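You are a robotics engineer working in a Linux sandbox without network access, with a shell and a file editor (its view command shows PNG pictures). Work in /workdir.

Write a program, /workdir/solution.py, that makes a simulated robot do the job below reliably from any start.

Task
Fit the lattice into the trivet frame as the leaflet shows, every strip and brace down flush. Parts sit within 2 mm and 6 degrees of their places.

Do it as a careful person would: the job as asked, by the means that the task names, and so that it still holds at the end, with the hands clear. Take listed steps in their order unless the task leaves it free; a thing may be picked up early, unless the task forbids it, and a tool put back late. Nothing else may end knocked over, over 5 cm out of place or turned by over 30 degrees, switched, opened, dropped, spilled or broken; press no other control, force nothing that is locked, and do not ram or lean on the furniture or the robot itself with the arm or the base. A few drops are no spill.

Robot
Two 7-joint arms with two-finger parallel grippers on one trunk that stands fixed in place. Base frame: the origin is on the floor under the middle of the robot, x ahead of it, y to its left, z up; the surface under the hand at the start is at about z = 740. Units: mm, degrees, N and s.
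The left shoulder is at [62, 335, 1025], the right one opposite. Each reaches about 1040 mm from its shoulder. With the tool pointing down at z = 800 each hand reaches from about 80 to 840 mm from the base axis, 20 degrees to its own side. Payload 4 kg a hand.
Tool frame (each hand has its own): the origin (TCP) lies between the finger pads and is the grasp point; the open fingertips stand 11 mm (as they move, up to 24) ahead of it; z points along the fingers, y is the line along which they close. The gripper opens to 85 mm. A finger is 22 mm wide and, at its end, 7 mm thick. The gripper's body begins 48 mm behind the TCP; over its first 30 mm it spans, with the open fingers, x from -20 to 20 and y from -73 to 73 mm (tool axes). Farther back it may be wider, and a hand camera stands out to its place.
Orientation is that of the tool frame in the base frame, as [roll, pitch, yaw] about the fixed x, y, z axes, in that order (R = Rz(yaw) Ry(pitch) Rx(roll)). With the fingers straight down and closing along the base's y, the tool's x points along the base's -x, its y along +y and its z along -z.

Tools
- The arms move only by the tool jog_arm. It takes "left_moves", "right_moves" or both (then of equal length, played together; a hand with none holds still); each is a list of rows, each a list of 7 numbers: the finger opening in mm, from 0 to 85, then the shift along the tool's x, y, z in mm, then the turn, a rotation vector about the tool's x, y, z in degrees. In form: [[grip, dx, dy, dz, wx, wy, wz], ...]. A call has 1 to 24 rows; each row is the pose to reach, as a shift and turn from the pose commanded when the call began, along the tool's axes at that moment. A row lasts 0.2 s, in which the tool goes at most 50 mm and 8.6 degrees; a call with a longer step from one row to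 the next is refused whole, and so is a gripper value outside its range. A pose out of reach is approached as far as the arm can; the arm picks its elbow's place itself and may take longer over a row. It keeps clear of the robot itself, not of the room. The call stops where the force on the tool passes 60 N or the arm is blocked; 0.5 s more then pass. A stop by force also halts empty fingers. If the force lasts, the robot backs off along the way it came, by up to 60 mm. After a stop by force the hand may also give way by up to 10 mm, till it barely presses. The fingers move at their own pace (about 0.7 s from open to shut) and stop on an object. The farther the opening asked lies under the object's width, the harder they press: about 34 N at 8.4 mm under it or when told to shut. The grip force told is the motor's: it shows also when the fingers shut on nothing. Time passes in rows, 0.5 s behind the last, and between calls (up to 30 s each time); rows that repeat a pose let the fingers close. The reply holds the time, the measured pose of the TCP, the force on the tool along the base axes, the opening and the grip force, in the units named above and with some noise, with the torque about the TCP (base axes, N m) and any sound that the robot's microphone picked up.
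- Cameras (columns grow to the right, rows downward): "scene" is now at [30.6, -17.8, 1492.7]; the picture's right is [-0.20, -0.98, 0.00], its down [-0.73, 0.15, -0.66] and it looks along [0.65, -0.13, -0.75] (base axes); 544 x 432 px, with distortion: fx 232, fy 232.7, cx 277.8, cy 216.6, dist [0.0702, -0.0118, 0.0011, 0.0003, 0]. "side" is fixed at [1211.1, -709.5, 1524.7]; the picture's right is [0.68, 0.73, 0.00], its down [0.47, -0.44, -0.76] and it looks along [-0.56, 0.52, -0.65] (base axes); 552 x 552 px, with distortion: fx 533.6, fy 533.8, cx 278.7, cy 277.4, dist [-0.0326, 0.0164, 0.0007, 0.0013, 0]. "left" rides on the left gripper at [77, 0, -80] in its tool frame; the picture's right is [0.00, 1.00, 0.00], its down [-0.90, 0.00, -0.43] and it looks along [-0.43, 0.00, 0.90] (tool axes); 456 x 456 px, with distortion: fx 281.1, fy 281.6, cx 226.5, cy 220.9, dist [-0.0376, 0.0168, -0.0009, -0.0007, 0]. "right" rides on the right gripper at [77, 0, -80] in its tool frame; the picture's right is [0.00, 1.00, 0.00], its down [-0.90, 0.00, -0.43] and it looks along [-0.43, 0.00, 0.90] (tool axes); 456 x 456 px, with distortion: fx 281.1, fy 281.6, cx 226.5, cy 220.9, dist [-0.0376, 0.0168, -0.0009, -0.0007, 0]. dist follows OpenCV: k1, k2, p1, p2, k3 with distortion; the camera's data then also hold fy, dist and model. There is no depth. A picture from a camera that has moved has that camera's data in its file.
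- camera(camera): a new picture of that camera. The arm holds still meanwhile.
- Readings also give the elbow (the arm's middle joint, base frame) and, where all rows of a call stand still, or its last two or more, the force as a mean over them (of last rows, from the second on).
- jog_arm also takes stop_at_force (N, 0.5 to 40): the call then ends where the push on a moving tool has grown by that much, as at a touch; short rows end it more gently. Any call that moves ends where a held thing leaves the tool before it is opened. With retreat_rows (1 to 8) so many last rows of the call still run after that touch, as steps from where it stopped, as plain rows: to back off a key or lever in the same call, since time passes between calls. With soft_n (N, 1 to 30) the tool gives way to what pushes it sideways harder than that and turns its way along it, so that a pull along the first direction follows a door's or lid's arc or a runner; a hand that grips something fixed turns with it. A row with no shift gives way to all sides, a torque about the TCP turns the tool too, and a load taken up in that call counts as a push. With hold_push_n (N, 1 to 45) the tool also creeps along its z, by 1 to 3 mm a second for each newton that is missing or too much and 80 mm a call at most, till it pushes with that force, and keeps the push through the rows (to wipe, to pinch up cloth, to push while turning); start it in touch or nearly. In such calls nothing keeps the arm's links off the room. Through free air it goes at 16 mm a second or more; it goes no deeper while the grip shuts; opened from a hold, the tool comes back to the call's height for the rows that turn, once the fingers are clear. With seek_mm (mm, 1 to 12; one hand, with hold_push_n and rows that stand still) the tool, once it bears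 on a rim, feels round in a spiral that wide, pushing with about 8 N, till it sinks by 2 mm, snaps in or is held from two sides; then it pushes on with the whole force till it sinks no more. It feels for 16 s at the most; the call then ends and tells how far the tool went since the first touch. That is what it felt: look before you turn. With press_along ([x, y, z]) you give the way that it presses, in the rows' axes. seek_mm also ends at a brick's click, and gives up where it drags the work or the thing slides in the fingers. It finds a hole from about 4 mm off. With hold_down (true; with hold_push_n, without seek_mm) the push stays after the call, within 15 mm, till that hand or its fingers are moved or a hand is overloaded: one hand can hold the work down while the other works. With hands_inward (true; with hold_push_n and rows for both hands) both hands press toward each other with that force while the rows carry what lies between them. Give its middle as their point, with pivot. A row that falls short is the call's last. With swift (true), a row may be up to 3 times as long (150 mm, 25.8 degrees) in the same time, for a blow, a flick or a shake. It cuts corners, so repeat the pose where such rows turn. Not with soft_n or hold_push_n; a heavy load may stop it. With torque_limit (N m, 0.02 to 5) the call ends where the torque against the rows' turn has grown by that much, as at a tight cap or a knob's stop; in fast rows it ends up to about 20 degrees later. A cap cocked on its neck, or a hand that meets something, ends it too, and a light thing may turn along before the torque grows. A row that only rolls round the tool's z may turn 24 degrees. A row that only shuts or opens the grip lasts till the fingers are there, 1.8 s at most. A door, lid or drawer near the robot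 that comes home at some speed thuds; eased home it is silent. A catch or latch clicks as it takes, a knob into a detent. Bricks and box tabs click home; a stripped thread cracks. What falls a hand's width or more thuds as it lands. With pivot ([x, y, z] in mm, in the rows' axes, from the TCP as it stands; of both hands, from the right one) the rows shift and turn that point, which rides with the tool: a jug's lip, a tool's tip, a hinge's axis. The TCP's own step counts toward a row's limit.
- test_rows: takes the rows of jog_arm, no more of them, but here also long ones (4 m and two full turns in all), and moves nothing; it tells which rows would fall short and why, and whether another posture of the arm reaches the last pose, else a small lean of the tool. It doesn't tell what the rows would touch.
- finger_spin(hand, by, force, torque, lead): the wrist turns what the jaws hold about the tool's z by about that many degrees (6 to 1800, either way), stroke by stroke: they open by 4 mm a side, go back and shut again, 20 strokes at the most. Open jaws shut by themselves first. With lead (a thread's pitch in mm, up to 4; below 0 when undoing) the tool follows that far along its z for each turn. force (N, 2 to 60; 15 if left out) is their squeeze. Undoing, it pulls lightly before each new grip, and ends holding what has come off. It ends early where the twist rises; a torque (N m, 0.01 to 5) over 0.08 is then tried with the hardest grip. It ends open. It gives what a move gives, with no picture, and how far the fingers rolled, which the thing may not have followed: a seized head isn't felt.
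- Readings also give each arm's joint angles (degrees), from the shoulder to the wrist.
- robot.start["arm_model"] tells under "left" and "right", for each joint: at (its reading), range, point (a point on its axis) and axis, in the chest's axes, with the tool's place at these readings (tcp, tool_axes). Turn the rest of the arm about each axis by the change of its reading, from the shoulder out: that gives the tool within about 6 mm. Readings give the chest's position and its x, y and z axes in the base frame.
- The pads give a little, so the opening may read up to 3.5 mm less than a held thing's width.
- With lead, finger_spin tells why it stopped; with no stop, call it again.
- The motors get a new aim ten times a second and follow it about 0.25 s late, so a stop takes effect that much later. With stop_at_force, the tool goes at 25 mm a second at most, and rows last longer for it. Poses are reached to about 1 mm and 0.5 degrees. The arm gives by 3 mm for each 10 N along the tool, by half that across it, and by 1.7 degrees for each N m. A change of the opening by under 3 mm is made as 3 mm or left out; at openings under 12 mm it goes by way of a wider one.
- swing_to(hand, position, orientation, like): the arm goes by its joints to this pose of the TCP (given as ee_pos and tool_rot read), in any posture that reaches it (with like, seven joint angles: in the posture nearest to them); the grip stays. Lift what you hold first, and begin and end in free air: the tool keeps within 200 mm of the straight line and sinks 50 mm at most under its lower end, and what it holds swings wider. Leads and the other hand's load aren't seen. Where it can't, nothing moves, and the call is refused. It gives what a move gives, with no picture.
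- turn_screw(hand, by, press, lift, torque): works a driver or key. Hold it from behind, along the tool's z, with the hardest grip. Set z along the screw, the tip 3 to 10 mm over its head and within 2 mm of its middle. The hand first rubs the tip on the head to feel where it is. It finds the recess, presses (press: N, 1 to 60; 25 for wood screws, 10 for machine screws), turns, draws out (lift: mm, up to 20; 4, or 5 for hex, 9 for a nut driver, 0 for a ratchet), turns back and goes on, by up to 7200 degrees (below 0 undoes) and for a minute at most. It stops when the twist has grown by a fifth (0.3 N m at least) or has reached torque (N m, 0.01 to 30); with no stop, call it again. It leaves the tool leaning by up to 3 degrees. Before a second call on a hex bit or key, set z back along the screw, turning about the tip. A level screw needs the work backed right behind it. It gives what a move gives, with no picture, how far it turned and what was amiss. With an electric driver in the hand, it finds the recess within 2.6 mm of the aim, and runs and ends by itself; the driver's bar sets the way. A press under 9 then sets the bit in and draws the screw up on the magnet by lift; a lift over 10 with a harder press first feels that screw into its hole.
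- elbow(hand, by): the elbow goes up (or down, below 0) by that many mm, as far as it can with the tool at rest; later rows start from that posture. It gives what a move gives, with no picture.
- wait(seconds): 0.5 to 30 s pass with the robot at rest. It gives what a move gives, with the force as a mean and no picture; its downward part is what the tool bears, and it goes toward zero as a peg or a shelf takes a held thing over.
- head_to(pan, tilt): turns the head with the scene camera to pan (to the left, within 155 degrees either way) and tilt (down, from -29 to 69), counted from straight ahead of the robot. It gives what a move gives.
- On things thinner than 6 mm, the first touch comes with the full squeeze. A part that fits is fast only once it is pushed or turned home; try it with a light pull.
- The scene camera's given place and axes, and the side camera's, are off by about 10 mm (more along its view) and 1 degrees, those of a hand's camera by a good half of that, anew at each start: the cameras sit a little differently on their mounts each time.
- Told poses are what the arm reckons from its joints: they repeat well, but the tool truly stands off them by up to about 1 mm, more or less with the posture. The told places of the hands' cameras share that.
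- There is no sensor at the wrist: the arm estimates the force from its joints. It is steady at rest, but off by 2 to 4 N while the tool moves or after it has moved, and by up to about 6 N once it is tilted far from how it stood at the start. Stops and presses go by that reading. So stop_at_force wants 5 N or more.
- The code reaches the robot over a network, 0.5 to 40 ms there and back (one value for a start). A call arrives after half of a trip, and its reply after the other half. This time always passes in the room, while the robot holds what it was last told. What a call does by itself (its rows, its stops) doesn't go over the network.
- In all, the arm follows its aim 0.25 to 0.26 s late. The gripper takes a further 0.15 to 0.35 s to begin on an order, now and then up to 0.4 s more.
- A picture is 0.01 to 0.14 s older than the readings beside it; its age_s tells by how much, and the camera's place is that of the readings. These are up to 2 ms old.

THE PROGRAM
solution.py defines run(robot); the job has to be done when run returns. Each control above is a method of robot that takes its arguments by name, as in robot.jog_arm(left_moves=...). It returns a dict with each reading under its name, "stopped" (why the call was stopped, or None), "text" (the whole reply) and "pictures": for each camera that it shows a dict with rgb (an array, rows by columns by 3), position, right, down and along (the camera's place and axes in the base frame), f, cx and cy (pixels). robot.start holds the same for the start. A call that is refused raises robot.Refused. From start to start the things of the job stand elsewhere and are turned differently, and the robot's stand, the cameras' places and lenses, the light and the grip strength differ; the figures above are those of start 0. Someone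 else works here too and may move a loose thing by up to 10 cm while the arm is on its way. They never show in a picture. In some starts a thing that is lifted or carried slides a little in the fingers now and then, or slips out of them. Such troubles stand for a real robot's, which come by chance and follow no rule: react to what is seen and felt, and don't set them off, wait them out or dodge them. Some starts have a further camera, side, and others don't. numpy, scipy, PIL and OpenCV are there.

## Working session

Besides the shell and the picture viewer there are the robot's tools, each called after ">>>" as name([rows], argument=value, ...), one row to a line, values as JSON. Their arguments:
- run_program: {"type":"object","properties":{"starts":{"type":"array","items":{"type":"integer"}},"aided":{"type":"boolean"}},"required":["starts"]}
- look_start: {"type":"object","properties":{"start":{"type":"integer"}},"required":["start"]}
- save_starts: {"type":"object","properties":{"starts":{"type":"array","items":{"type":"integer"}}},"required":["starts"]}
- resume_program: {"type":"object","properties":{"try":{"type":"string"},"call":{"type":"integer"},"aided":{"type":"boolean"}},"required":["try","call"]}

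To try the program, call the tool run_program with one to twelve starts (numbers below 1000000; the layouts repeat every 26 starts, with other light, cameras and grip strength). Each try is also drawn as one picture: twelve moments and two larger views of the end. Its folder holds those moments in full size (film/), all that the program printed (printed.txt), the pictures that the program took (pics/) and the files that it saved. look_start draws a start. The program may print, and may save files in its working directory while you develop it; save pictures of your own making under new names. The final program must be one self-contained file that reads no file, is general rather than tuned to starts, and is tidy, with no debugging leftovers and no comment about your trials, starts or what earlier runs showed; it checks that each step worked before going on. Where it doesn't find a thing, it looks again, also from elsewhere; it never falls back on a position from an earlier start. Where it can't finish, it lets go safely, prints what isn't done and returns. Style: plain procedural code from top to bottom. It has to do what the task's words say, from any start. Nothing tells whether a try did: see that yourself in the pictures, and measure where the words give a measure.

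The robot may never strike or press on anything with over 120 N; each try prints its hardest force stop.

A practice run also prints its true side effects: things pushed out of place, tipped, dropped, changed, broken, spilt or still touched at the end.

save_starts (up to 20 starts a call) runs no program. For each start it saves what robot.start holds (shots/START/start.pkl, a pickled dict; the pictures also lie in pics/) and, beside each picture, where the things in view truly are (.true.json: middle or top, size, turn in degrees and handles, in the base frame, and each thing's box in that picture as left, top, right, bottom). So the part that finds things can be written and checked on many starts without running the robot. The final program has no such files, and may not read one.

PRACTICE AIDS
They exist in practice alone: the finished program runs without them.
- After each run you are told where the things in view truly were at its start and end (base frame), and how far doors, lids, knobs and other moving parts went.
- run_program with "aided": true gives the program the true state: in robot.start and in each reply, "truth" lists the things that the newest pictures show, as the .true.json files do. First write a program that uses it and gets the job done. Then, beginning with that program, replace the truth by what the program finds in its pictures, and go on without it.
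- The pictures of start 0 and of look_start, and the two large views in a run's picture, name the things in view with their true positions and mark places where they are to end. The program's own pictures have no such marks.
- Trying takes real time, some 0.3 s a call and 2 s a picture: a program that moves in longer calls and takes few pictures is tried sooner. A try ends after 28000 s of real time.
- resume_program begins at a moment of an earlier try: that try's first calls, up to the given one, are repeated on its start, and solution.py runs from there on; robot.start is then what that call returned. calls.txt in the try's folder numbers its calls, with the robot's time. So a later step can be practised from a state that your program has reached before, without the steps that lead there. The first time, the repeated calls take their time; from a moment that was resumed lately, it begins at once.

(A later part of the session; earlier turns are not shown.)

```bash
cd /workdir; cat dev/f_act.py
```

```text
# ---------------------------------------------------------------- handling the parts

TILT = {"bearer": 1.5, "cross": 1.5, "brace": 5.0}
LAST_ENTRY = {"bearer": 18.0, "cross": 9.0, "brace": 18.0}
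LEAD = {"bearer": (-1.2, 0.5), "cross": (0.0, 0.0), "brace": (-2.0, 0.4)}


def shift(job, hand, goal, step=12.0):
    """A straight move that must not meet anything."""
    stopped = slide(job, hand, goal, step)
    if stopped:
        raise Trouble(f"the {hand} hand was stopped: {stopped}")


def lower_until(job, hand, lag, steps):
    """Goes down in steps of 1 mm, that many at most, till the tool lags that far behind its aim."""
    free = job.read[hand + "_ee_pos"][2] - job.aim[hand][2, 3]
    for _ in range(steps):
        shift(job, hand, raised(job.aim[hand], -1.0))
        if job.read[hand + "_ee_pos"][2] - job.aim[hand][2, 3] - free > lag:
            return


def close_on(job, hand, width):
    """Shuts the fingers, and tells whether something of that width is between them."""
    found = set_opening(job, hand, 0.0)
    if job.read[hand + "_finger_force"] < 15:
        found = set_opening(job, hand, 0.0)
    log("  closed", found, width, brief(job, hand))
    return max(width - 3.5, 1.5) < found < width + 2


def fit_held(job, hand, views):
    """Fits the held part in the views, allowing for a slip between the fingers."""
    part = job.held[hand]
    tool = views[0].tool if views[0].hand == hand else tool_pose(job, hand)
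    loose = np.abs(part.pose[1, :3]) < 0.7
    doubt = np.r_[np.where(loose, 2.5, 1.5), np.where(loose, 0.6, 3.0)]
    edges, tip = SHAPES[part.kind]["edges"], fingertip(part.width)
    fits = []
    for sag, slip, turn in grid((0, 5), (0, -8, 8), (0, -9, 9, -20, 20, -35, 35)):
        guess = pose((slip, 0, tip - 5 + sag), (0, turn, 0)) @ pose((0, 0, 5 - tip)) @ part.pose
        x, y, z = apply(guess, edges[:, :3]).T
        off_pads = (np.abs(x) > 13) | (z > tip + 1.5) | (np.abs(y) < part.width / 2 - 1.5)
        shape = dict(SHAPES[part.kind], edges=edges[off_pads])
        found = search_pose(job, views, shape, tool @ guess, doubt * 0.7)
        fits.append(fit_pose(job, views, shape, found, doubt, about=tool @ guess))
        if fits[0].support > 0.8:
            break
    best = max(fits, key=evidence)
    if best.support < 0.72 or evidence(best) < evidence(fits[0]) + 10:
        best = fits[0]
    best.in_hand = inv(tool) @ best.pose
    log("  held", [v.n for v in views], round(best.support, 2), best.count, offset(part.pose, best.in_hand), *(("first", round(fits[0].support, 2), fits[0].count) if best is not fits[0] else ()))
    return best


def last_look(job, hand, part):
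    """Where a loose part lies just now; it is forgotten if it has gone from its place."""
    view = look(job, hand)
    blockers = np.vstack([grown(fixed_things(job), -0.3), loose_things(job, part)])
    level = np.abs(part.pose[2, :3]) < 0.7
    doubt = np.r_[np.where(level, 2.0, 0.3), np.where(level, 0.3, 1.5)]
    found = search_pose(job, [view], SHAPES[part.kind], part.pose, doubt, blockers)
    fit = fit_pose(job, [view], SHAPES[part.kind], found, doubt, blockers, about=part.pose)
    moved = offset(part.pose, fit.pose)
    log("  last look", view.n, round(fit.support, 2), fit.count, moved)
    job.last_seen = part.pose[:3, 3]
    if fit.support < 0.6 or norm(moved[:3]) > 5 or norm(moved[3:]) > 5:
        forget(job, part)
        raise Trouble(f"a {part.kind} is no longer where it was")
    return fit.pose


def nudge(job, part):
    """Draws a part that no grip can take to a better place, with the shut fingertips on top of it."""
    plan = plan_nudge(job, part)
    if plan is None:
        raise Trouble(f"no hand can get at a {part.kind}")
    hand, goal, move = plan
    log("NUDGE", part.kind, part.pose[:3, 3], hand, move, to_stance(goal))
    make_room(job, hand, [goal, pose(move) @ goal])
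    job.opening[hand] = 45.0
    travel(job, hand, backed(goal, BACK))
    goal = pose(last_look(job, hand, part)[:3, 3] - part.pose[:3, 3]) @ goal
    set_opening(job, hand, 0.0)
    shift(job, hand, raised(goal, 4))
    forget(job, part)
    lower_until(job, hand, 2.5, 10)
    log("  bearing", job.read[hand + "_ee_pos"][2] - goal[2, 3], brief(job, hand))
    job.last_seen = job.last_seen + move
    shift(job, hand, pose(move) @ job.aim[hand], 5.0)
    log("  drawn", job.read[hand + "_ee_pos"][2] - goal[2, 3], brief(job, hand), offset(job.aim[hand], tool_pose(job, hand)))
    shift(job, hand, raised(job.aim[hand], 8))
    shift(job, hand, backed(job.aim[hand], BACK))


def pick_up(job, plan):
    """Picks a loose part up, after a last look that it still lies there."""
    hand, part, grips = plan.hand, plan.part, GRIPS[plan.part.kind]
    width = grips.width[plan.grip]
    log("PICK", part.kind, part.pose[:3, 3], hand, round(plan.cost, 1), width, offset(np.eye(4), plan.pose), plan.spare)
    job.opening[hand] = width + 40
    above = backed(part.pose @ plan.pose, BACK)
    make_room(job, hand, [above, part.pose @ plan.pose])
    job.misses.append((width, grips.to_floor[plan.grip]))
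    travel(job, hand, above)
    goal = last_look(job, hand, part) @ plan.pose
    job.opening[hand] = width + plan.spare
    shift(job, hand, backed(goal, 25))
    correct_aim(job, hand)
    shift(job, hand, backed(goal, -1.0 * grips.to_floor[plan.grip]), 6.0)
    forget(job, part)
    if not close_on(job, hand, width):
        set_opening(job, hand, width + plan.spare)
        shift(job, hand, backed(goal, BACK))
        raise Trouble(f"the fingers missed a {part.kind}")
    job.misses.pop()
    miss = offset(goal, tool_pose(job, hand))
    in_hand = pose((-miss[0], 0, -miss[2])) @ inv(grips.poses[plan.grip])
    job.held[hand] = Thing(kind=part.kind, pose=in_hand, width=width, passes=0, failures=0)
    lifts = np.array([raised(job.aim[hand], 60), backed(job.aim[hand], 60), raised(backed(job.aim[hand], 25), 40)])
    carried = arm_boxes(job, hand, lifts, width)
    ease = np.minimum(room_in_joints(job, hand, lifts) + 4, 0) + clearance(carried, surroundings(job)) + (0.5, 0, 0)
    shift(job, hand, lifts[ease.argmax()])


def put_down(job, hand):
    """Lays the held part on a free spot of the bench."""
    part = job.held[hand]
    for P in plan_rest(job, hand):
        goal = P @ inv(part.pose)
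        make_room(job, hand, [goal])
        poses = plan_route(job, hand, raised(goal, 45))
        if poses is not None:
            break
    else:
        raise Trouble("no free spot was found on the bench")
    log("PUT DOWN", P[:3, 3])
    follow(job, hand, poses)
    shift(job, hand, raised(goal, 5))
    lower_until(job, hand, 1.0, 10)
    job.held[hand], job.last_seen = None, P[:3, 3]
    set_opening(job, hand, part.width + SPARE)
    shift(job, hand, backed(job.aim[hand], BACK))


def hand_over(job, giver, slots):
    """Passes the held part to the other hand, which takes it so that it can go on."""
    part, taker = job.held[giver], OTHER[giver]
    grips = GRIPS[part.kind]
    placing = placing_costs(job, part.kind, slots)
    for _ in range(3):
        costs = taking_costs(part.kind, giver, inv(part.pose), part.width, placing)
        if np.isinf(costs).all():
            return put_down(job, giver)
        meeting, grip = plan_meeting(job, giver, costs)
        log("HAND OVER", giver, meeting[:3, 3], meeting[:3, 2], offset(np.eye(4), grips.poses[grip]), round(costs[grip], 1))
        make_room(job, giver, [meeting])
        travel(job, giver, meeting)
        job.opening[taker] = 60.0
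        travel(job, taker, backed(tool_pose(job, giver) @ part.pose @ grips.poses[grip], BACK))
        own = fit_held(job, giver, [look(job, giver)])
        expected = part.pose
        if own.support > 0.7:
            part.pose = own.in_hand
        fit = fit_held(job, giver, [look(job, taker)])
        if fit.support > 0.6:
            part.pose = fit.in_hand
        slip = offset(expected, part.pose)
        if max(own.support, fit.support) > 0.6 and norm(slip[:3]) < 5 and norm(slip[3:]) < 6:
            break
    else:
        return put_down(job, giver)
    goal = tool_pose(job, giver) @ part.pose @ grips.poses[grip]
    job.opening[taker] = grips.width[grip] + SPARE
    shift(job, taker, backed(goal, 35))
    correct_aim(job, taker)
    shift(job, taker, goal, 8.0)
    if not close_on(job, taker, grips.width[grip]):
        set_opening(job, taker, grips.width[grip] + SPARE)
        shift(job, taker, backed(goal, BACK))
        part.passes += 1
        raise Trouble(f"the {taker} hand missed the {part.kind}")
    job.held[giver] = None
    job.held[taker] = Thing(kind=part.kind, pose=inv(grips.poses[grip]), width=grips.width[grip], passes=part.passes + 1, failures=part.failures)
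    set_opening(job, giver, part.width + SPARE - 4)
    shift(job, giver, backed(job.aim[giver], BACK))


# ---------------------------------------------------------------- working on the frame

def fit_work(job, view, blockers=None):
    """Fits the frame, with what sits in it, in one view."""
    shape = work_shape(job)
    found = search_pose(job, [view], shape, job.frame, (1.5, 1.5, 0.6, 0.05, 0.05, 0.7), blockers)
    return fit_pose(job, [view], shape, found, (3, 3, 0.8, 0.08, 0.08, 1.5), blockers, about=job.frame)


def aligned(job, views, frame, cover=None):
    """The views that show the frame, each corrected so that it shows it just at the given pose."""
    kept = []
    for view in views:
        fit = fit_work(job, view, cover)
        if fit.support > 0.6:
            view.told = frame @ inv(fit.pose) @ view.told
            kept.append(view)
    return kept


def note_frame(job, T):
    turn = (heading(T) - heading(job.frame) + 45) % 90 - 45
    job.frame = pose(np.r_[T[:2, 3], job.bench], (0, 0, heading(job.frame) + turn))


def check_frame(job):
    """Looks where the frame lies now, also farther round if it has been moved. Returns the views."""
    hand = min(HANDS, key=lambda hand: 1000 * bool(job.held[hand]) - SIDE[hand] * job.frame[1, 3])
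    park(job, OTHER[hand])
    views = []
    for distance, dx, dy in ((240, 0, 0), (340, 0, 0), (320, -60, 120), (320, -60, -120), (320, 100, 0)):
        view = look_at(job, hand, job.frame[:3, 3] + (dx, dy, RIM), distance)
        if view:
            views.append(view)
            fit = fit_work(job, view)
            found = None if fit.support > 0.8 else find_frame(job, [view], 0.5)
            if found:
                known = job.frame
                note_frame(job, found.pose)
                fit, job.frame = fit_work(job, view), known
            log("  frame", view.n, round(fit.support, 2), offset(job.frame, fit.pose))
            if fit.support > 0.7:
                note_frame(job, fit.pose)
                return views
    raise Trouble("the frame was not found")


def drag_frame(job, goal):
    """Slides the frame over the bench, holding it by its rim."""
    check_frame(job)
    cost, hand, grip = plan_drag(job, goal)
    log("DRAG", job.frame[:3, 3], goal[:3, 3], hand, cost, grip[:3, 3])
    if np.isinf(cost):
        raise Trouble("no hand can slide the frame")
    job.opening[hand] = 14 + SPARE
    make_room(job, hand, [job.frame @ grip, goal @ grip])
    travel(job, hand, backed(job.frame @ grip, 40))
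    fit = fit_work(job, look(job, hand))
    if fit.support < 0.65 or norm(offset(job.frame, fit.pose)[:3]) > 4:
        raise Trouble("the frame is no longer where it was")
    shift(job, hand, job.frame @ grip, 8.0)
    if close_on(job, hand, 14):
        start = job.aim[hand]
        slide(job, hand, goal @ inv(job.frame) @ start, 8.0)
        log("  dragged", brief(job, hand), offset(job.aim[hand], tool_pose(job, hand)))
        job.dragged = job.dragged + job.aim[hand][:3, 3] - start[:3, 3]
        note_frame(job, job.aim[hand] @ inv(start) @ job.frame)
    set_opening(job, hand, 14 + SPARE)
    shift(job, hand, backed(job.aim[hand], 50))
    check_frame(job)


def sight_over(job, hand, watching):
    """Measures the held part against the frame under it. Returns the frame's pose as this hand sees it."""
    part = job.held[hand]
    views = [look(job, hand)]
    cover = grown(placed(views[0].tool, part_box(part)), 3)
    work = fit_work(job, views[0], cover)
    log("  work", round(work.support, 2), work.count, offset(job.frame, work.pose))
    if work.support < 0.6:
        raise Trouble("the frame is no longer where it was")
    note_frame(job, work.pose)
    if watching:
        views += aligned(job, [look(job, OTHER[hand])], work.pose, cover)
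    fit = fit_held(job, hand, views)
    if fit.support < 0.55:
        part.failures += 1
        raise Trouble(f"the {part.kind} does not sit in the fingers as it should")
    part.pose = fit.in_hand
    return work.pose


def wiggle_rows(size):
    """Offsets along and across a part, 1 mm apart, round a loop that wide."""
    corners = np.array([(0, 0), (-0.7, 0), (-0.7, 1), (-0.7, -1), (0.7, -1), (0.7, 1), (0.7, 0), (0, 0)]) * size
    counts = np.ceil(norm(np.diff(corners, axis=0), axis=1)).astype(int)
    return np.vstack([np.linspace(a, b, count + 1)[1:] for a, b, count in zip(corners, corners[1:], counts)])


def work_in(job, hand, seat, lowest):
    """Feels the held part down to `lowest` over its seat, one end first, wiggling it wherever it bears on an edge.

    Returns the height over the seat at which it came to rest.
    """
    part = job.held[hand]
    kind, half = part.kind, HALF[part.kind][0]
    dip = half * np.sin(np.radians(TILT[kind]))

    def tool_at(end, height, along=0.0, aside=0.0, pivot=0.0):
        tilted = np.clip((height + dip - LAST_ENTRY[kind] + 5) / 3, 0, 1)
        lead = LEAD[kind][int(height - dip < 15.5)] * tilted
        turn = (0, end * TILT[kind] * tilted, -end * pivot * np.degrees(aside / half))
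        T = seat @ pose((end * (lead + along), aside * (1 - pivot), height - 9), turn) @ pose(9 * UP) @ inv(part.pose)
        T[2, 3] = np.round(T[2, 3] - level) + level
        return T

    def lag():
        return job.read[hand + "_ee_pos"][2] - job.aim[hand][2, 3] - free

    level = job.aim[hand][2, 3]
    tilts = np.array([tool_at(end, 10 + dip) if kind == "cross" else tool_at(end, 18) for end in (1, -1)])
    ease = np.minimum(room_in_joints(job, hand, tilts), 10) + clearance(arm_boxes(job, hand, tilts, 6.0)[:, 7:11], leaflet_boxes(job), 20.0)
    end = (1, -1)[ease.argmax()]
    height = np.ceil(20 + dip)
    shift(job, hand, tool_at(end, height + 2), 3.0)
    shift(job, hand, tool_at(end, height), 3.0)
    free = job.read[hand + "_ee_pos"][2] - job.aim[hand][2, 3]
    trace = []
    while height > (lowest or -4):
        near_edge = min(abs(height - 18), abs(height - LAST_ENTRY[kind])) < dip + 2.5
        height -= 1 if near_edge or height < lowest + 3 else 2
        shift(job, hand, tool_at(end, height), 3.0)
        trace.append(f"{height:.0f}:{lag():.1f}")
        for attempt, size in enumerate((1.3, 1.5, 2.0, 2.0, 3.0, 3.0)):
            if lag() < 1.1 or height + lag() < lowest + (1.0, 2.5)[attempt > 0]:
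                break
            pivot = 0.5 * ((height < LAST_ENTRY[kind]) != attempt % 2)
            jog(job, hand, [tool_at(end, height, along, aside, pivot) for along, aside in wiggle_rows(size)])
            trace.append(f"w{lag():.1f}")
        if lag() > 1.5:
            break
    log("  trace", *trace)
    return height + lag()


def release_height(job, hand, slot):
    """How high over its seat the held part has to be let go, as it sits in the fingers now."""
    part = job.held[hand]
    height = seat_costs(job, hand, part.kind, inv(part.pose)[None], [slot], 1.0)[1][0, 0]
    if np.isinf(height):
        raise Trouble(f"the {part.kind} has slid too far in the fingers")
    return height


def insert(job, hand, slot, seat):
    """Puts the held part into its slot and lets go of it."""
    part, watcher = job.held[hand], OTHER[hand]
    part.pose = part.pose @ inv(seat) @ slot.pose
    log("INSERT", part.kind, hand, slot.pose[:2, 3])
    down = job.frame @ slot.pose @ inv(part.pose)
    make_room(job, hand, [raised(down, 50), down])
    travel(job, hand, raised(down, 50))
    low = raised(job.frame @ slot.pose, 35)
    sweep = np.vstack(arm_boxes(job, hand, np.array([down, backed(down, 65)]), 60.0))
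    watching = go_to_see(job, watcher, part_points(part.kind, low), 200, side_directions(low, 0.9), avoid=sweep)
    frame = sight_over(job, hand, watching)
    release_height(job, hand, slot)
    shift(job, hand, raised(frame @ slot.pose @ inv(part.pose), 28))
    correct_aim(job, hand)
    frame = sight_over(job, hand, watching)
    lowest = release_height(job, hand, slot)
    height = work_in(job, hand, frame @ slot.pose, lowest)
    if height > min(lowest + 3, 13):
        part.failures += 1
        shift(job, hand, raised(job.aim[hand], 50 - height), 4.0)
        raise Trouble(f"the {part.kind} did not go in")
    if lowest == 0:
        shift(job, hand, raised(job.aim[hand], 1.0))
    job.held[hand], slot.filled, job.misses = None, True, []
    set_opening(job, hand, part.width + 8)
    shift(job, hand, backed(job.aim[hand], 20), 5.0)
    job.opening[hand] = 60.0
    shift(job, hand, backed(job.aim[hand], 45))
    place = job.frame @ slot.pose
    views = [look(job, hand)]
    if watching:
        views.append(look(job, watcher))
    elif go_to_see(job, hand, part_points(part.kind, place), 170, side_directions(place, 0.8)):
        views.append(look(job, hand))
    fit = fit_seated(job, slot, aligned(job, views, job.frame, grown(placed(place, SHAPES[slot.kind]["solid"]), 1.5)))
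    log("  seated", [v.n for v in views], lowest, round(height, 1), round(fit.support, 2), fit.proud)
    if fit.support < 0.7 or fit.proud.max() > 2.5:
        make_flush(job, [slot])


def fit_seated(job, slot, views):
    """Fits the part that sits in a slot, and tells how far its two ends stand proud."""
    shape, place, half = SHAPES[slot.kind], job.frame @ slot.pose, HALF[slot.kind][0]
    others = Thing(slots=[other for other in job.slots if other is not slot])
    blockers = grown(placed(job.frame, work_shape(others)["solid"]), -0.2)
    swing = np.degrees(1.5 / half)
    fits = []
    for height in (0, 4, 8):
        found = search_pose(job, views, shape, raised(place, height), (0.4, 0.3, 1.5, 0.5, swing, swing / 5), blockers)
        fits.append(fit_pose(job, views, shape, found, (0.5, 0.4, 4, 1, 2 * swing, swing / 3), blockers, about=raised(place, height)))
    fit = max(fits, key=lambda fit: fit.support + 0.05 * (fit is fits[0]))
    fit.proud = apply(inv(place) @ fit.pose, [(-half, 0, 0), (half, 0, 0)])[:, 2]
    return fit


def press(job, slot, proud):
    """Presses the part in a slot down with the shut fingertips, near the end that stands higher."""
    along = HALF[slot.kind][0] * np.clip(np.diff(proud)[0] / 3, -0.6, 0.6)
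    cost, hand, goal = plan_touch(job, apply(job.frame @ slot.pose, [(along, 0, 9)]), surroundings(job))
    if np.isinf(cost):
        raise Trouble(f"no hand can press the {slot.kind} down")
    height = int(proud.max()) + 4
    log("PRESS", slot.kind, slot.pose[:2, 3], hand, along)
    make_room(job, hand, [goal])
    set_opening(job, hand, 0.0)
    travel(job, hand, raised(goal, 45))
    shift(job, hand, raised(goal, height))
    lower_until(job, hand, 6.0, height + 6)
    log("  pressed", job.read[hand + "_ee_pos"][2] - goal[2, 3], brief(job, hand))
    shift(job, hand, raised(goal, 70))


def make_flush(job, slots):
    """Looks at seated parts from all round and presses down what stands proud. What isn't in its slot counts as lost."""
    for limit in (1.0, 1.0, 1.8):
        check_frame(job)
        views = aligned(job, circle_frame(job), job.frame)
        fits = [(slot, fit_seated(job, slot, views)) for slot in slots]
        log("FLUSH", len(views), *[f"{fit.support:.2f}{fit.proud.round(1)}" for _, fit in fits])
        faults = [(slot, fit) for slot, fit in fits if fit.support < 0.6 or fit.proud.max() > limit]
        if not faults:
            return
        for slot, fit in faults:
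            if fit.support > 0.6 and limit == 1.0:
                press(job, slot, fit.proud)
                continue
            pinned = slot.kind != "brace" and any(other.filled and other.step > slot.step for other in job.slots)
            if not pinned:
                slot.filled, job.last_seen = False, fit.pose[:3, 3]
            slot.failures += 1
            raise Trouble(f"a {slot.kind} is not down in its slot")
```

```bash
cd /workdir; cat dev/g_run.py dev/d_scan.py dev/dbg.py dev/mk.sh
```

```text
# ---------------------------------------------------------------- the job

MOST_MOVES, MOST_TROUBLES = 140, 25


def new_job(robot):
    job = Thing(robot=robot, read={}, bench=BENCH, frame=None, leaflet=None, boards=[], loose=[],
                slots=build_slots(), last_seen=None, searched=False, reachable_at=None, dragged=np.zeros(3),
                misses=[], reviews=0, flush=False, white={}, mount_doubt=10.0, random=np.random.default_rng(0),
                mount={hand: np.eye(4) for hand in HANDS}, held={hand: None for hand in HANDS},
                opening={hand: 85.0 for hand in HANDS},
                shoulder={hand: np.array([60.0, 330.0 * SIDE[hand], 1025.0]) for hand in HANDS})
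    take_readings(job, robot.start)
    job.aim = {hand: tool_pose(job, hand) for hand in HANDS}
    job.eye = {hand: inv(job.aim[hand]) @ told_pose(robot.start["pictures"][hand]) for hand in HANDS}
    return job


def next_slots(job):
    """The open slots of the leaflet's first step that isn't done yet."""
    empty = [slot for slot in job.slots if not slot.filled]
    return [slot for slot in empty if slot.step == empty[0].step]


def fallen_in(job):
    """A loose part that stands in an open slot, with that slot; None if there is none."""
    for part in job.loose:
        for slot, seat in seats_of([slot for slot in job.slots if slot.kind == part.kind and not slot.filled]):
            miss = np.abs(offset(job.frame @ seat, part.pose))
            if slot.failures < 2 and (miss < (2.5, 2, 5, 8, np.degrees(6 / HALF[part.kind][0]), 4)).all():
                return part, slot
    return None


def advance(job, slots):
    """Takes the next step toward filling one of the slots."""
    for hand, part in job.held.items():
        if part:
            if part.failures > 2 or part.passes > 3:
                return put_down(job, hand)
            costs = seat_costs(job, hand, part.kind, inv(part.pose)[None], slots, 0.6)[0][0]
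            if np.isinf(costs).all():
                return hand_over(job, hand, slots)
            slot, seat = seats_of(slots)[costs.argmin()]
            return insert(job, hand, slot, seat)
    if not job.searched:
        search_bench(job, 0 if job.reachable_at is None else 30)
        job.searched, job.last_seen = True, None
    elif job.last_seen is not None and lacking(job):
        point, job.last_seen = job.last_seen, None
        search_near(job, point)
    elif found := fallen_in(job):
        part, slot = found
        forget(job, part)
        slot.filled = True
        make_flush(job, [slot])
    elif job.reachable_at is None or norm(job.frame[:3, 3] - job.reachable_at) > 20:
        place = plan_frame_place(job)
        if place is not None:
            drag_frame(job, place)
        job.reachable_at = (job.frame if place is None else place)[:3, 3]
    else:
        fetch(job, slots)


def fetch(job, slots):
    """Picks a part up for one of the slots, or first moves one that can't be picked up. One that lies on the frame comes first."""
    parts = [part for part in job.loose if part.kind == slots[0].kind]
    parts = [part for part in parts if on_frame(job, part)] or parts
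    plan = plan_fetch(job, slots, parts)
    if plan and len(job.misses) < 3:
        pick_up(job, plan)
    elif parts:
        job.misses = job.misses[1:]
        nudge(job, plan.part if plan else parts[job.random.integers(len(parts))])
    else:
        job.searched = False
        raise Trouble(f"no {slots[0].kind} was found")


def slide_back(job):
    """Slides the frame back to where it was taken from, or as near to there as is clear."""
    for share in (1.0, 0.85, 0.7, 0.5):
        goal = pose(-share * job.dragged) @ job.frame
        if frame_way_clear(job, goal) and np.isfinite(plan_drag(job, goal)[0]):
            return drag_frame(job, goal)
    job.dragged = np.zeros(3)
    raise Trouble("the frame could not be slid back")


def recover(job):
    """Gets the hands up into free air and looks where the frame is."""
    for hand in HANDS:
        if not job.held[hand] and job.opening[hand] == 0:
            set_opening(job, hand, min(85.0, job.read[hand + "_grip_width"] + 12))
        here = job.aim[hand]
        if here[2, 3] < job.bench + 95:
            slide(job, hand, raised(here, job.bench + 100 - here[2, 3]), 10.0)
    if job.mount_doubt == 0:
        check_frame(job)


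def assemble(job):
    """Works through the leaflet's steps, and takes stock again after each one that goes wrong."""
    troubles, shaken = 0, False
    for _ in range(MOST_MOVES):
        checkpoint(job)
        try:
            if shaken:
                shaken = False
                recover(job)
            elif job.mount_doubt > 0:
                get_bearings(job)
            elif slots := next_slots(job):
                advance(job, slots)
            elif not job.flush and job.reviews < 3:
                job.reviews += 1
                make_flush(job, job.slots)
                job.flush = True
            elif norm(job.dragged) > 25:
                slide_back(job)
            else:
                return
        except Trouble as trouble:
            log("TROUBLE", trouble)
            print(f"Trouble: {trouble}.")
            troubles, shaken = troubles + 1, True
            if troubles > MOST_TROUBLES:
                return


def clear_hands(job):
    """Lays down what is still held, and takes the hands away."""
    for hand in sorted(HANDS, key=lambda hand: not job.held[hand]):
        try:
            if job.held[hand]:
                put_down(job, hand)
            park(job, hand)
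        except Trouble as trouble:
            print(f"Trouble: {trouble}.")
            slide(job, hand, raised(job.aim[hand], 80))


def run(robot):
    job = new_job(robot)
    assemble(job)
    clear_hands(job)
    empty = [slot.kind for slot in job.slots if not slot.filled]
    if empty:
        print("Not done: still to fit are", ", ".join(f"{empty.count(kind)} x {kind}" for kind in HALF if kind in empty) + ".")
    elif not job.flush:
        print("Not done: all parts are in, but not all were seen to be flush.")
    else:
        print("Done: all strips and braces sit flush in the frame.")


# ---------------------------------------------------------------- getting to know the bench

EYE = np.array([77.0, 0.0, -80.0])
AIM = unit(np.array([-0.23, 0.0, 1.0]))


def go_to_see(job, hand, points, distance, directions=(-UP,), facing=None, avoid=None):
    """Takes a hand's camera to about that distance from the points, looking in one of the directions, if it can."""
    points = np.atleast_2d(points)
    leans = np.arange(-48, 49, 8)
    stances = grid([0], [0], [0], leans, leans, np.arange(-180, 180, 15))
    stances = stances[norm(stances[:, 3:5], axis=1) < 50]
    T = from_stance(stances)
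    T[:, :3, 3] = points.mean(0) - T[:, :3, :3] @ (EYE + distance * AIM)
    askew = norm((T[:, :3, :3] @ AIM)[:, None] - unit(np.array(directions, float)), axis=-1).min(1)
    cost = 900 * askew + 0.3 * effort(job, hand, T)
    if facing is not None:
        cost += 3 * np.abs((stances[:, 5] - facing + 180) % 360 - 180)
    job.opening[hand] = 85.0
    other = np.vstack([arm_now(job, OTHER[hand]), boxes() if avoid is None else avoid])
    order = np.argsort(cost)
    order = order[room_in_joints(job, hand, T[order]) > 2][:900]
    order = order[clearance(arm_boxes(job, hand, T[order], 85.0), np.vstack([surroundings(job), grown(other, 12)]), 20.0) > 15][:150]
    screens = np.vstack([placed(tool_pose(job, OTHER[hand]), hand_boxes(job.read[OTHER[hand] + "_grip_width"])), leaflet_boxes(job)])
    for i in order:
        cost[i] += 700 * hidden(apply(T[i], EYE), points, np.vstack([screens, placed(T[i], finger_boxes(85.0))])).mean()
    for goal in T[order[np.argsort(cost[order])][:24:6]]:
        poses = plan_route(job, hand, goal)
        if poses is not None:
            follow(job, hand, poses)
            return True
    return False


def look_at(job, hand, *where):
    return look(job, hand) if go_to_see(job, hand, *where) else None


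def upright(job, hand, point, twist):
    """The tool pose at a point, with the fingers down, that asks that angle of the wrist."""
    return from_stance(np.r_[point, 0, 0, posture(job, hand, from_stance(np.r_[point, 0, 0, 0]))[3] - twist])


def overview(job, scatter):
    """Pictures all round from high above the bench."""
    way = {hand: SIDE[hand] * np.sign(job.read[hand + "_joint angles"][6]) for hand in HANDS}
    for hand in HANDS:
        here = tool_pose(job, hand)
        slide(job, hand, raised(here, max(0.0, 1060 - here[2, 3])))
    for hand in sorted(HANDS, key=lambda hand: -SIDE[hand] * job.read[hand + "_ee_pos"][1]):
        travel(job, hand, upright(job, hand, (480, SIDE[hand] * 380, 1060), 135 * way[hand]))
    views = []
    for hand in HANDS:
        for x, y, twist in ((560, 230, 130), (600, 200, 42), (600, 170, -48), (580, 290, -130)):
            spot = np.array([x, SIDE[hand] * y, 1060]) + job.random.uniform(-1, 1, 3) * (scatter, scatter, 0)
            travel(job, hand, upright(job, hand, spot, twist * way[hand]))
            views.append(look(job, hand))
    return views


def match_cameras(job, views):
    """Works out from views of the frame how the cameras truly sit on the hands. Tells whether the views agree."""
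    fits = [find_frame(job, [view]) for view in views]
    good = [(view, fit) for view, fit in zip(views, fits) if fit and fit.support > 0.85]
    if {view.hand for view, _ in good} != set(HANDS):
        return False
    mount, frame, misses = solve_mounts(job, *zip(*good))
    log("mount", len(good), misses.round(1), offset(np.eye(4), mount["left"]), offset(np.eye(4), mount["right"]), frame[:3, 3], heading(frame))
    if (misses > 6).sum() > len(misses) / 8:
        return False
    job.mount, job.bench = mount, frame[2, 3]
    job.frame = pose(frame[:3, 3], (0, 0, heading(frame)))
    return True


def circle_frame(job):
    """Close views of the frame from all sides, by both hands."""
    views = []
    for hand in HANDS:
        park(job, OTHER[hand])
        s = SIDE[hand]
        for facing, direction in ((90 * s, (0.3, -0.6 * s, -1)), (0, (0, 0, -1)), (-90 * s, (0.2, 0, -1)), (180, (0.7, -0.2 * s, -1))):
            views.append(look_at(job, hand, job.frame[:3, 3] + RIM * UP, 230, [direction], facing))
    return [view for view in views if view]


def survey(job, scatter=0.0):
    """Pictures from above of all the bench within reach."""
    views = []
    for hand in HANDS[::-1]:
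        park(job, OTHER[hand])
        for row, y in enumerate(SIDE[hand] * np.array([70, 210, 350, 490])):
            for x in (520, 660, 800)[::(-1) ** row]:
                views.append(look_at(job, hand, (x, y, job.bench) + job.random.normal(0, (scatter, scatter, 0)), 260))
    return [view for view in views if view]


def side_directions(T, slant):
    """Downward directions from which the faces of a part at T show."""
    across_it = unit(np.cross(UP, T[:3, 0]))
    return [side * slant * across_it - UP for side in (-1, 1)]


def part_points(kind, T):
    return apply(T, np.outer((-1, -0.7, 0.7, 1), HALF[kind] * (1, 0, 0)))


def nearer_hand(job, point):
    """The hand on the side of the point, with the other one out of its way."""
    hand = "left" if point[1] > 0 else "right"
    make_room(job, hand, [from_stance(np.r_[point[:2], job.bench + 120, 0, 0, turn]) for turn in (0, 120, 240)])
    return hand


def forget(job, part):
    job.loose = [other for other in job.loose if other is not part]


def inspect(job, part):
    """Takes a close look at a newly found part, to be sure of its kind and pose; forgets it if it isn't there."""
    hand = nearer_hand(job, part.pose[:3, 3])
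    slant = 0.25 + 0.5 * abs(part.pose[2, 2])
    view = look_at(job, hand, part_points(part.kind, part.pose), 135 + 0.6 * HALF[part.kind][0], side_directions(part.pose, slant))
    views = part.views + [view] * 2 if view else part.views
    blockers = np.vstack([grown(fixed_things(job), -0.3), loose_things(job, part)])
    swing = np.degrees(1.5 / HALF[part.kind][0])
    fit = max((settle(job, views, part.kind, part.pose @ pose(turn=(roll, 0, 0)), (1.5, 1, 1, 5, swing, swing), blockers)
               for roll in (-15, 0, 15)), key=evidence)
    fit = rested(job, views, fit, blockers)
    if fit.kind != "brace":
        fit = strip_kind(job, views, fit, blockers)
    log("inspect", fit.kind, fit.pose[:3, 3], round(heading(fit.pose), 1), fit.pose[2, :3], round(fit.support, 2), view and view.n)
    part.kind, part.pose, part.checked = fit.kind, fit.pose, True
    if fit.support < 0.6:
        forget(job, part)


def take_stock(job, views):
    """Finds and inspects the loose parts that the views show."""
    find_parts(job, views)
    for part in sorted(job.loose, key=lambda part: (part.pose[1, 3] > 0, part.pose[0, 3])):
        if not part.checked:
            inspect(job, part)


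def get_bearings(job):
    """Finds the frame and the leaflet from high above, and then measures the frame and the cameras from near."""
    for scatter in (0, 25, 40, 40):
        views = overview(job, scatter)
        if match_cameras(job, views):
            job.mount_doubt = 3.0
            job.leaflet = find_leaflet(job, views)
            if job.leaflet is not None:
                break
    else:
        raise Trouble("the frame or the leaflet was not found")
    for _ in range(3):
        close = circle_frame(job)
        if match_cameras(job, views + close):
            job.mount_doubt = 0.0
            return square_frame(job, close)
        views = []
        check_frame(job)
    raise Trouble("the frame could not be measured")


def search_bench(job, scatter):
    """Forgets the loose parts and the boards, and finds them anew."""
    views = survey(job, scatter)
    learn_white(job, views)
    job.loose = []
    job.boards = find_boards(job, views)
    take_stock(job, views)
    if lacking(job):
        take_stock(job, survey(job, 30))


def search_near(job, point):
    """Looks for missing parts round a point, in rings that widen, and at last all over the bench."""
    views = []
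    for radius in (60, 150):
        for angle in np.radians((45, 135, 225, 315)) + radius / 115:
            spot = np.r_[point[:2] + radius * np.array([np.cos(angle), np.sin(angle)]), job.bench]
            views.append(look_at(job, nearer_hand(job, point), spot, 240))
        take_stock(job, [view for view in views if view])
        if not lacking(job):
            return
    search_bench(job, 30)


import pickle, time, os
np.set_printoptions(suppress=True, linewidth=220, precision=2, legacy='1.25')
_LOG = open('log.txt', 'w')
_N = [0]; _CALLS = [0]; _JOB = [None]
def log(*a):
    print(*a, file=_LOG, flush=True)
def keep(p):
    with open('views.pkl', 'ab') as f:
        pickle.dump(dict(p, rgb=cv2.imencode('.png', p['rgb'])[1]), f)
    _N[0] += 1
    return _N[0] - 1
_look = look
def look(job, hand):
    v = _look(job, hand)
    p = dict(v.picture); p['hand'] = hand; p['tag'] = __import__('sys')._getframe(1).f_code.co_name + '<' + __import__('sys')._getframe(2).f_code.co_name; p['state'] = {k: x for k, x in job.read.items() if k not in ('arm_model', 'text')}
    v.n = keep(p)
    return v
class Counting:
    def __init__(s, r): s.r = r; s.Refused = r.Refused; s.start = r.start
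    def __getattr__(s, n):
        def call(**k):
            _CALLS[0] += 1
            return getattr(s.r, n)(**k)
        return call
_new_job = new_job
def new_job(robot):
    return _new_job(Counting(robot))
def checkpoint(job):
    for p in job.loose: p.views = [] if p.checked else p.views
    pickle.dump({k: v for k, v in vars(job).items() if k != 'robot'}, open(f'job{_CALLS[0]}.pkl', 'wb'))
    log('-- call', _CALLS[0], 't', job.read['clock'], 'cpu', round(time.process_time()), 'MB', __import__('resource').getrusage(0).ru_maxrss // 1024)
def restore(robot, run, call):
    job = Thing(robot=Counting(robot), **pickle.load(open(f'/workdir/runs/{run}/job{call}.pkl', 'rb'))); _CALLS[0] = call
    job.misses = getattr(job, "misses", [])
    return job
def brief(job, h):
    r = job.read
    return f"F={r[h+'_contact_force']} w={r[h+'_grip_width']} ff={r[h+'_finger_force']}"
#!/bin/bash
cd /workdir/dev; cat [a-h]_*.py dbg.py "$@" > ../solution.py; python3 -m py_compile ../solution.py
```

```bash
cd /workdir; cat dev/t16.py; cat dev/off.py; cat lib_dev.py; ls runs; ls runs/019_start2 | head -80
```

```text
exec(open('/workdir/dev/off.py').read()); exec(open('/workdir/dev/mock.py').read())
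print({k:len(g.cost) for k,g in GRIPS.items()})
T=grip_pose(-UP,np.array([0,1.,0]),(0,0,0),20,0)@pose((11,0,0)); print(apply(T,[(-11,0,fingertip(0)),(11,0,fingertip(0))]))
for run,call in (('019_start2',762),('019_start4',812)):
    job=jobat(run,call); job.misses=[]; t=time.time()
    slots=next_slots(job); print(plan_fetch(job,slots,job.loose), time.time()-t)
    h,T,mv=plan_nudge(job,job.loose[0]); print(h,to_stance(T),mv,time.time()-t)
    job.loose[0].pose=pose(mv)@job.loose[0].pose
    p=plan_fetch(job,slots,job.loose); g=GRIPS['brace']; tip=lambda T,w:(apply(T,[0,0,fingertip(w)]),T[:3,2])
    print(p.cost,p.hand,tip(p.pose,18),time.time()-t)
    c=taking_costs('brace',p.hand,p.pose,18,placing_costs(job,'brace',slots))
    for i in np.argsort(c)[:3]: print(c[i],tip(g.poses[i],5))
import sys,pickle,time,glob
sys.path.insert(0,'/workdir')
import os; os.chdir('/workdir')
import lib_dev
from lib_dev import sheet
for f in sorted(glob.glob('/workdir/dev/[a-h]_*.py')): exec(compile(open(f).read(),f,'exec'))
np.set_printoptions(suppress=True,linewidth=200,precision=2)
def log(*a): print(*a)
def blank(read):
    job = Thing(robot=None, read=dict(read), frame=None, leaflet=None, boards=[], loose=[], slots=[], bench=BENCH, mount={h:np.eye(4) for h in HANDS}, mount_doubt=10.0,
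                held={h: None for h in HANDS}, opening={h: 85.0 for h in HANDS}, random=np.random.default_rng(0),
                shoulder={h: np.array([60.0, 330.0 * SIDE[h], 1025.0]) for h in HANDS})
    job.aim={h:tool_pose(job,h) for h in HANDS}
    return job
def replay(job,p):
    job.read=dict(p['state']); job.robot=Thing(camera=lambda camera:{'pictures':{camera:p}})
    v=look(job,p['hand']); v.tag=p.get('tag'); return v
def draw(job,view,items,sc=2,crop=None):
    im=cv2.resize(view.picture['rgb'],None,fx=sc,fy=sc,interpolation=cv2.INTER_CUBIC)
    for it in items:
        shape,T=it[:2]; col=it[2] if len(it)>2 else (0,255,255)
        s=seen_edges(job,view,SHAPES[shape] if isinstance(shape,str) else shape,T)
        if len(s.points)==0: continue
        for u in edge_geometry(s,T)[0]: cv2.circle(im,(int((u[0]+.5)*sc),int((u[1]+.5)*sc)),1 if sc>1.5 else 0,col,-1)
    return im
def drawboxes(job,view,B,im,sc,col=(255,0,255)):
    eye=inv(camera_pose(job,view))
    for b in B:
        for ax in range(3):
            for s1 in (-1,1):
                for s2 in (-1,1):
                    o=b[3]+s1*b[4,(ax+1)%3]*b[(ax+1)%3]+s2*b[4,(ax+2)%3]*b[(ax+2)%3]
                    Q=apply(eye,o+np.linspace(-1,1,8)[:,None]*b[4,ax]*b[ax]); Q=Q[Q[:,2]>15]
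                    if len(Q)>1: cv2.polylines(im,[np.clip((pixels(view,Q)+.5)*sc,-5000,5000).astype(np.int32)],False,col,1)
    return im
def load(run):
    d=pickle.load(open(glob.glob(f'/workdir/runs/{run}')[-1]+'/job.pkl','rb')); return Thing(robot=None,**d)

def eye_of(start):
    st=lib_dev.start(start) if isinstance(start,int) else start; j=blank(st); return {h:inv(tool_pose(j,h))@told_pose(st['pictures'][h]) for h in HANDS}
def jobat(run,call):
    d=pickle.load(open(glob.glob(f'/workdir/runs/{run}')[-1]+f'/job{call}.pkl','rb')); return Thing(robot=None,**d)
def marks(job,view,shape,T,sc=4,size=150,blockers=None,mid=None):
    s=seen_edges(job,view,SHAPES[shape] if isinstance(shape,str) else shape,T,blockers)
    im=cv2.resize(view.picture['rgb'],None,fx=sc,fy=sc,interpolation=cv2.INTER_CUBIC)
    c=in_sight(job,view,T[None,:3,3] if mid is None else np.array([mid],float))[0][0]
    if len(s.points):
        miss,con,_=edge_offsets(s,T,1.5)
        for u,m,k in zip(edge_geometry(s,T)[0],miss,con):
            cv2.circle(im,(int((u[0]+.5)*sc),int((u[1]+.5)*sc)),1 if sc<4 else 2,(0,0,255) if k<=5 else (0,255,0) if abs(m)<.8 else (255,0,255),-1)
    x,y=(np.clip(c-size/2,0,456-size)*sc).astype(int)
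    return im[y:y+int(size*sc),x:x+int(size*sc)]
import json,glob,pickle,numpy as np
def truth(s):
    out=[]
    for f in sorted(glob.glob(f'shots/{s}/pics/*.true.json')):
        for t in json.load(open(f))['things']:
            if not any(t['name']==o['name'] and t['centre']==o['centre'] for o in out): out.append(t)
    return sorted(out,key=lambda t:(t['name'],t['centre']))
def start(s): return pickle.load(open(f'shots/{s}/start.pkl','rb'))
import cv2
def proj(p,P):
    P=np.asarray(P,float); d=P-p['position']
    x=d@p['right']/(d@p['along']); y=d@p['down']/(d@p['along'])
    k1,k2,p1,p2,k3=p['dist']; r=x*x+y*y; f=1+k1*r+k2*r*r+k3*r**3
    return np.stack([p['cx']+p['f']*(x*f+2*p1*x*y+p2*(r+2*x*x)),p['cy']+p['fy']*(y*f+p1*(r+2*y*y)+2*p2*x*y)],-1)
def warp(p,o,u,v,w,h,s=1):
    U,V=np.meshgrid(np.arange(int(w*s))/s,np.arange(int(h*s))/s)
    P=np.array(o)+U[...,None]*np.array(u)+V[...,None]*np.array(v)
    m=proj(p,P).astype(np.float32)
    return cv2.remap(p['rgb'],m[...,0],m[...,1],cv2.INTER_CUBIC)
def sheet(ims,n=3,sc=1.0,name='v.png',labels=None):
    out=[]
    for i,im in enumerate(ims):
        im=cv2.resize(np.ascontiguousarray(im),None,fx=sc,fy=sc,interpolation=cv2.INTER_CUBIC)
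        if im.ndim==2: im=np.dstack([im]*3)
        cv2.putText(im,str(labels[i] if labels else i),(5,22),0,.7,(255,0,0),2); out.append(im)
    H=max(o.shape[0] for o in out); W=max(o.shape[1] for o in out)
    out=[np.pad(o,((0,H-o.shape[0]),(0,W-o.shape[1]),(0,0))) for o in out]
    while len(out)%n: out.append(out[0]*0)
    cv2.imwrite(name,np.vstack([np.hstack(out[i:i+n]) for i in range(0,len(out),n)])[...,::-1])
def views(run):
    import os
    out=[]; f=open(glob.glob(f'/workdir/runs/{run}')[-1]+'/views.pkl','rb')
    while True:
        try: p=pickle.load(f)
        except (EOFError,pickle.UnpicklingError): return out
        if p['rgb'].ndim<3: p['rgb']=cv2.imdecode(p['rgb'],1)
        out.append(p)
003_start0
004_start0
005_start0
006_start14
006_start4
007_start21
008_start21
009_start21
010_start21
011_start21
012_start21
013_start21
014_start26
014_start27
014_start29
014_start33
014_start40
014_start43
014_start46
014_start51
015_start21
016_start21
017_start21
018_start21
019_start0
019_start1
019_start2
019_start3
019_start4
019_start5
calls.txt
film
film.png
job0.pkl
job1037.pkl
job1041.pkl
job1092.pkl
job1096.pkl
job1147.pkl
job115.pkl
job1151.pkl
job1203.pkl
job1207.pkl
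job1258.pkl
job1262.pkl
job127.pkl
job1313.pkl
job1317.pkl
job133.pkl
job1368.pkl
job1372.pkl
job1423.pkl
job1427.pkl
job1478.pkl
job1482.pkl
job1534.pkl
job1538.pkl
job1589.pkl
job1593.pkl
job1644.pkl
job1648.pkl
job167.pkl
job1700.pkl
job1704.pkl
job173.pkl
job1755.pkl
job1759.pkl
job1810.pkl
job1814.pkl
job1866.pkl
job1870.pkl
job1921.pkl
job1925.pkl
job1977.pkl
job1981.pkl
job2032.pkl
job209.pkl
job215.pkl
job262.pkl
job268.pkl
job310.pkl
job316.pkl
job356.pkl
job362.pkl
job38.pkl
job403.pkl
job409.pkl
job442.pkl
job448.pkl
job452.pkl
job456.pkl
job462.pkl
job472.pkl
job478.pkl
job483.pkl
job487.pkl
job498.pkl
job508.pkl
job514.pkl
job549.pkl
job556.pkl
job588.pkl
job594.pkl
job623.pkl
job629.pkl
job660.pkl
job666.pkl
job722.pkl
job728.pkl
job762.pkl
```

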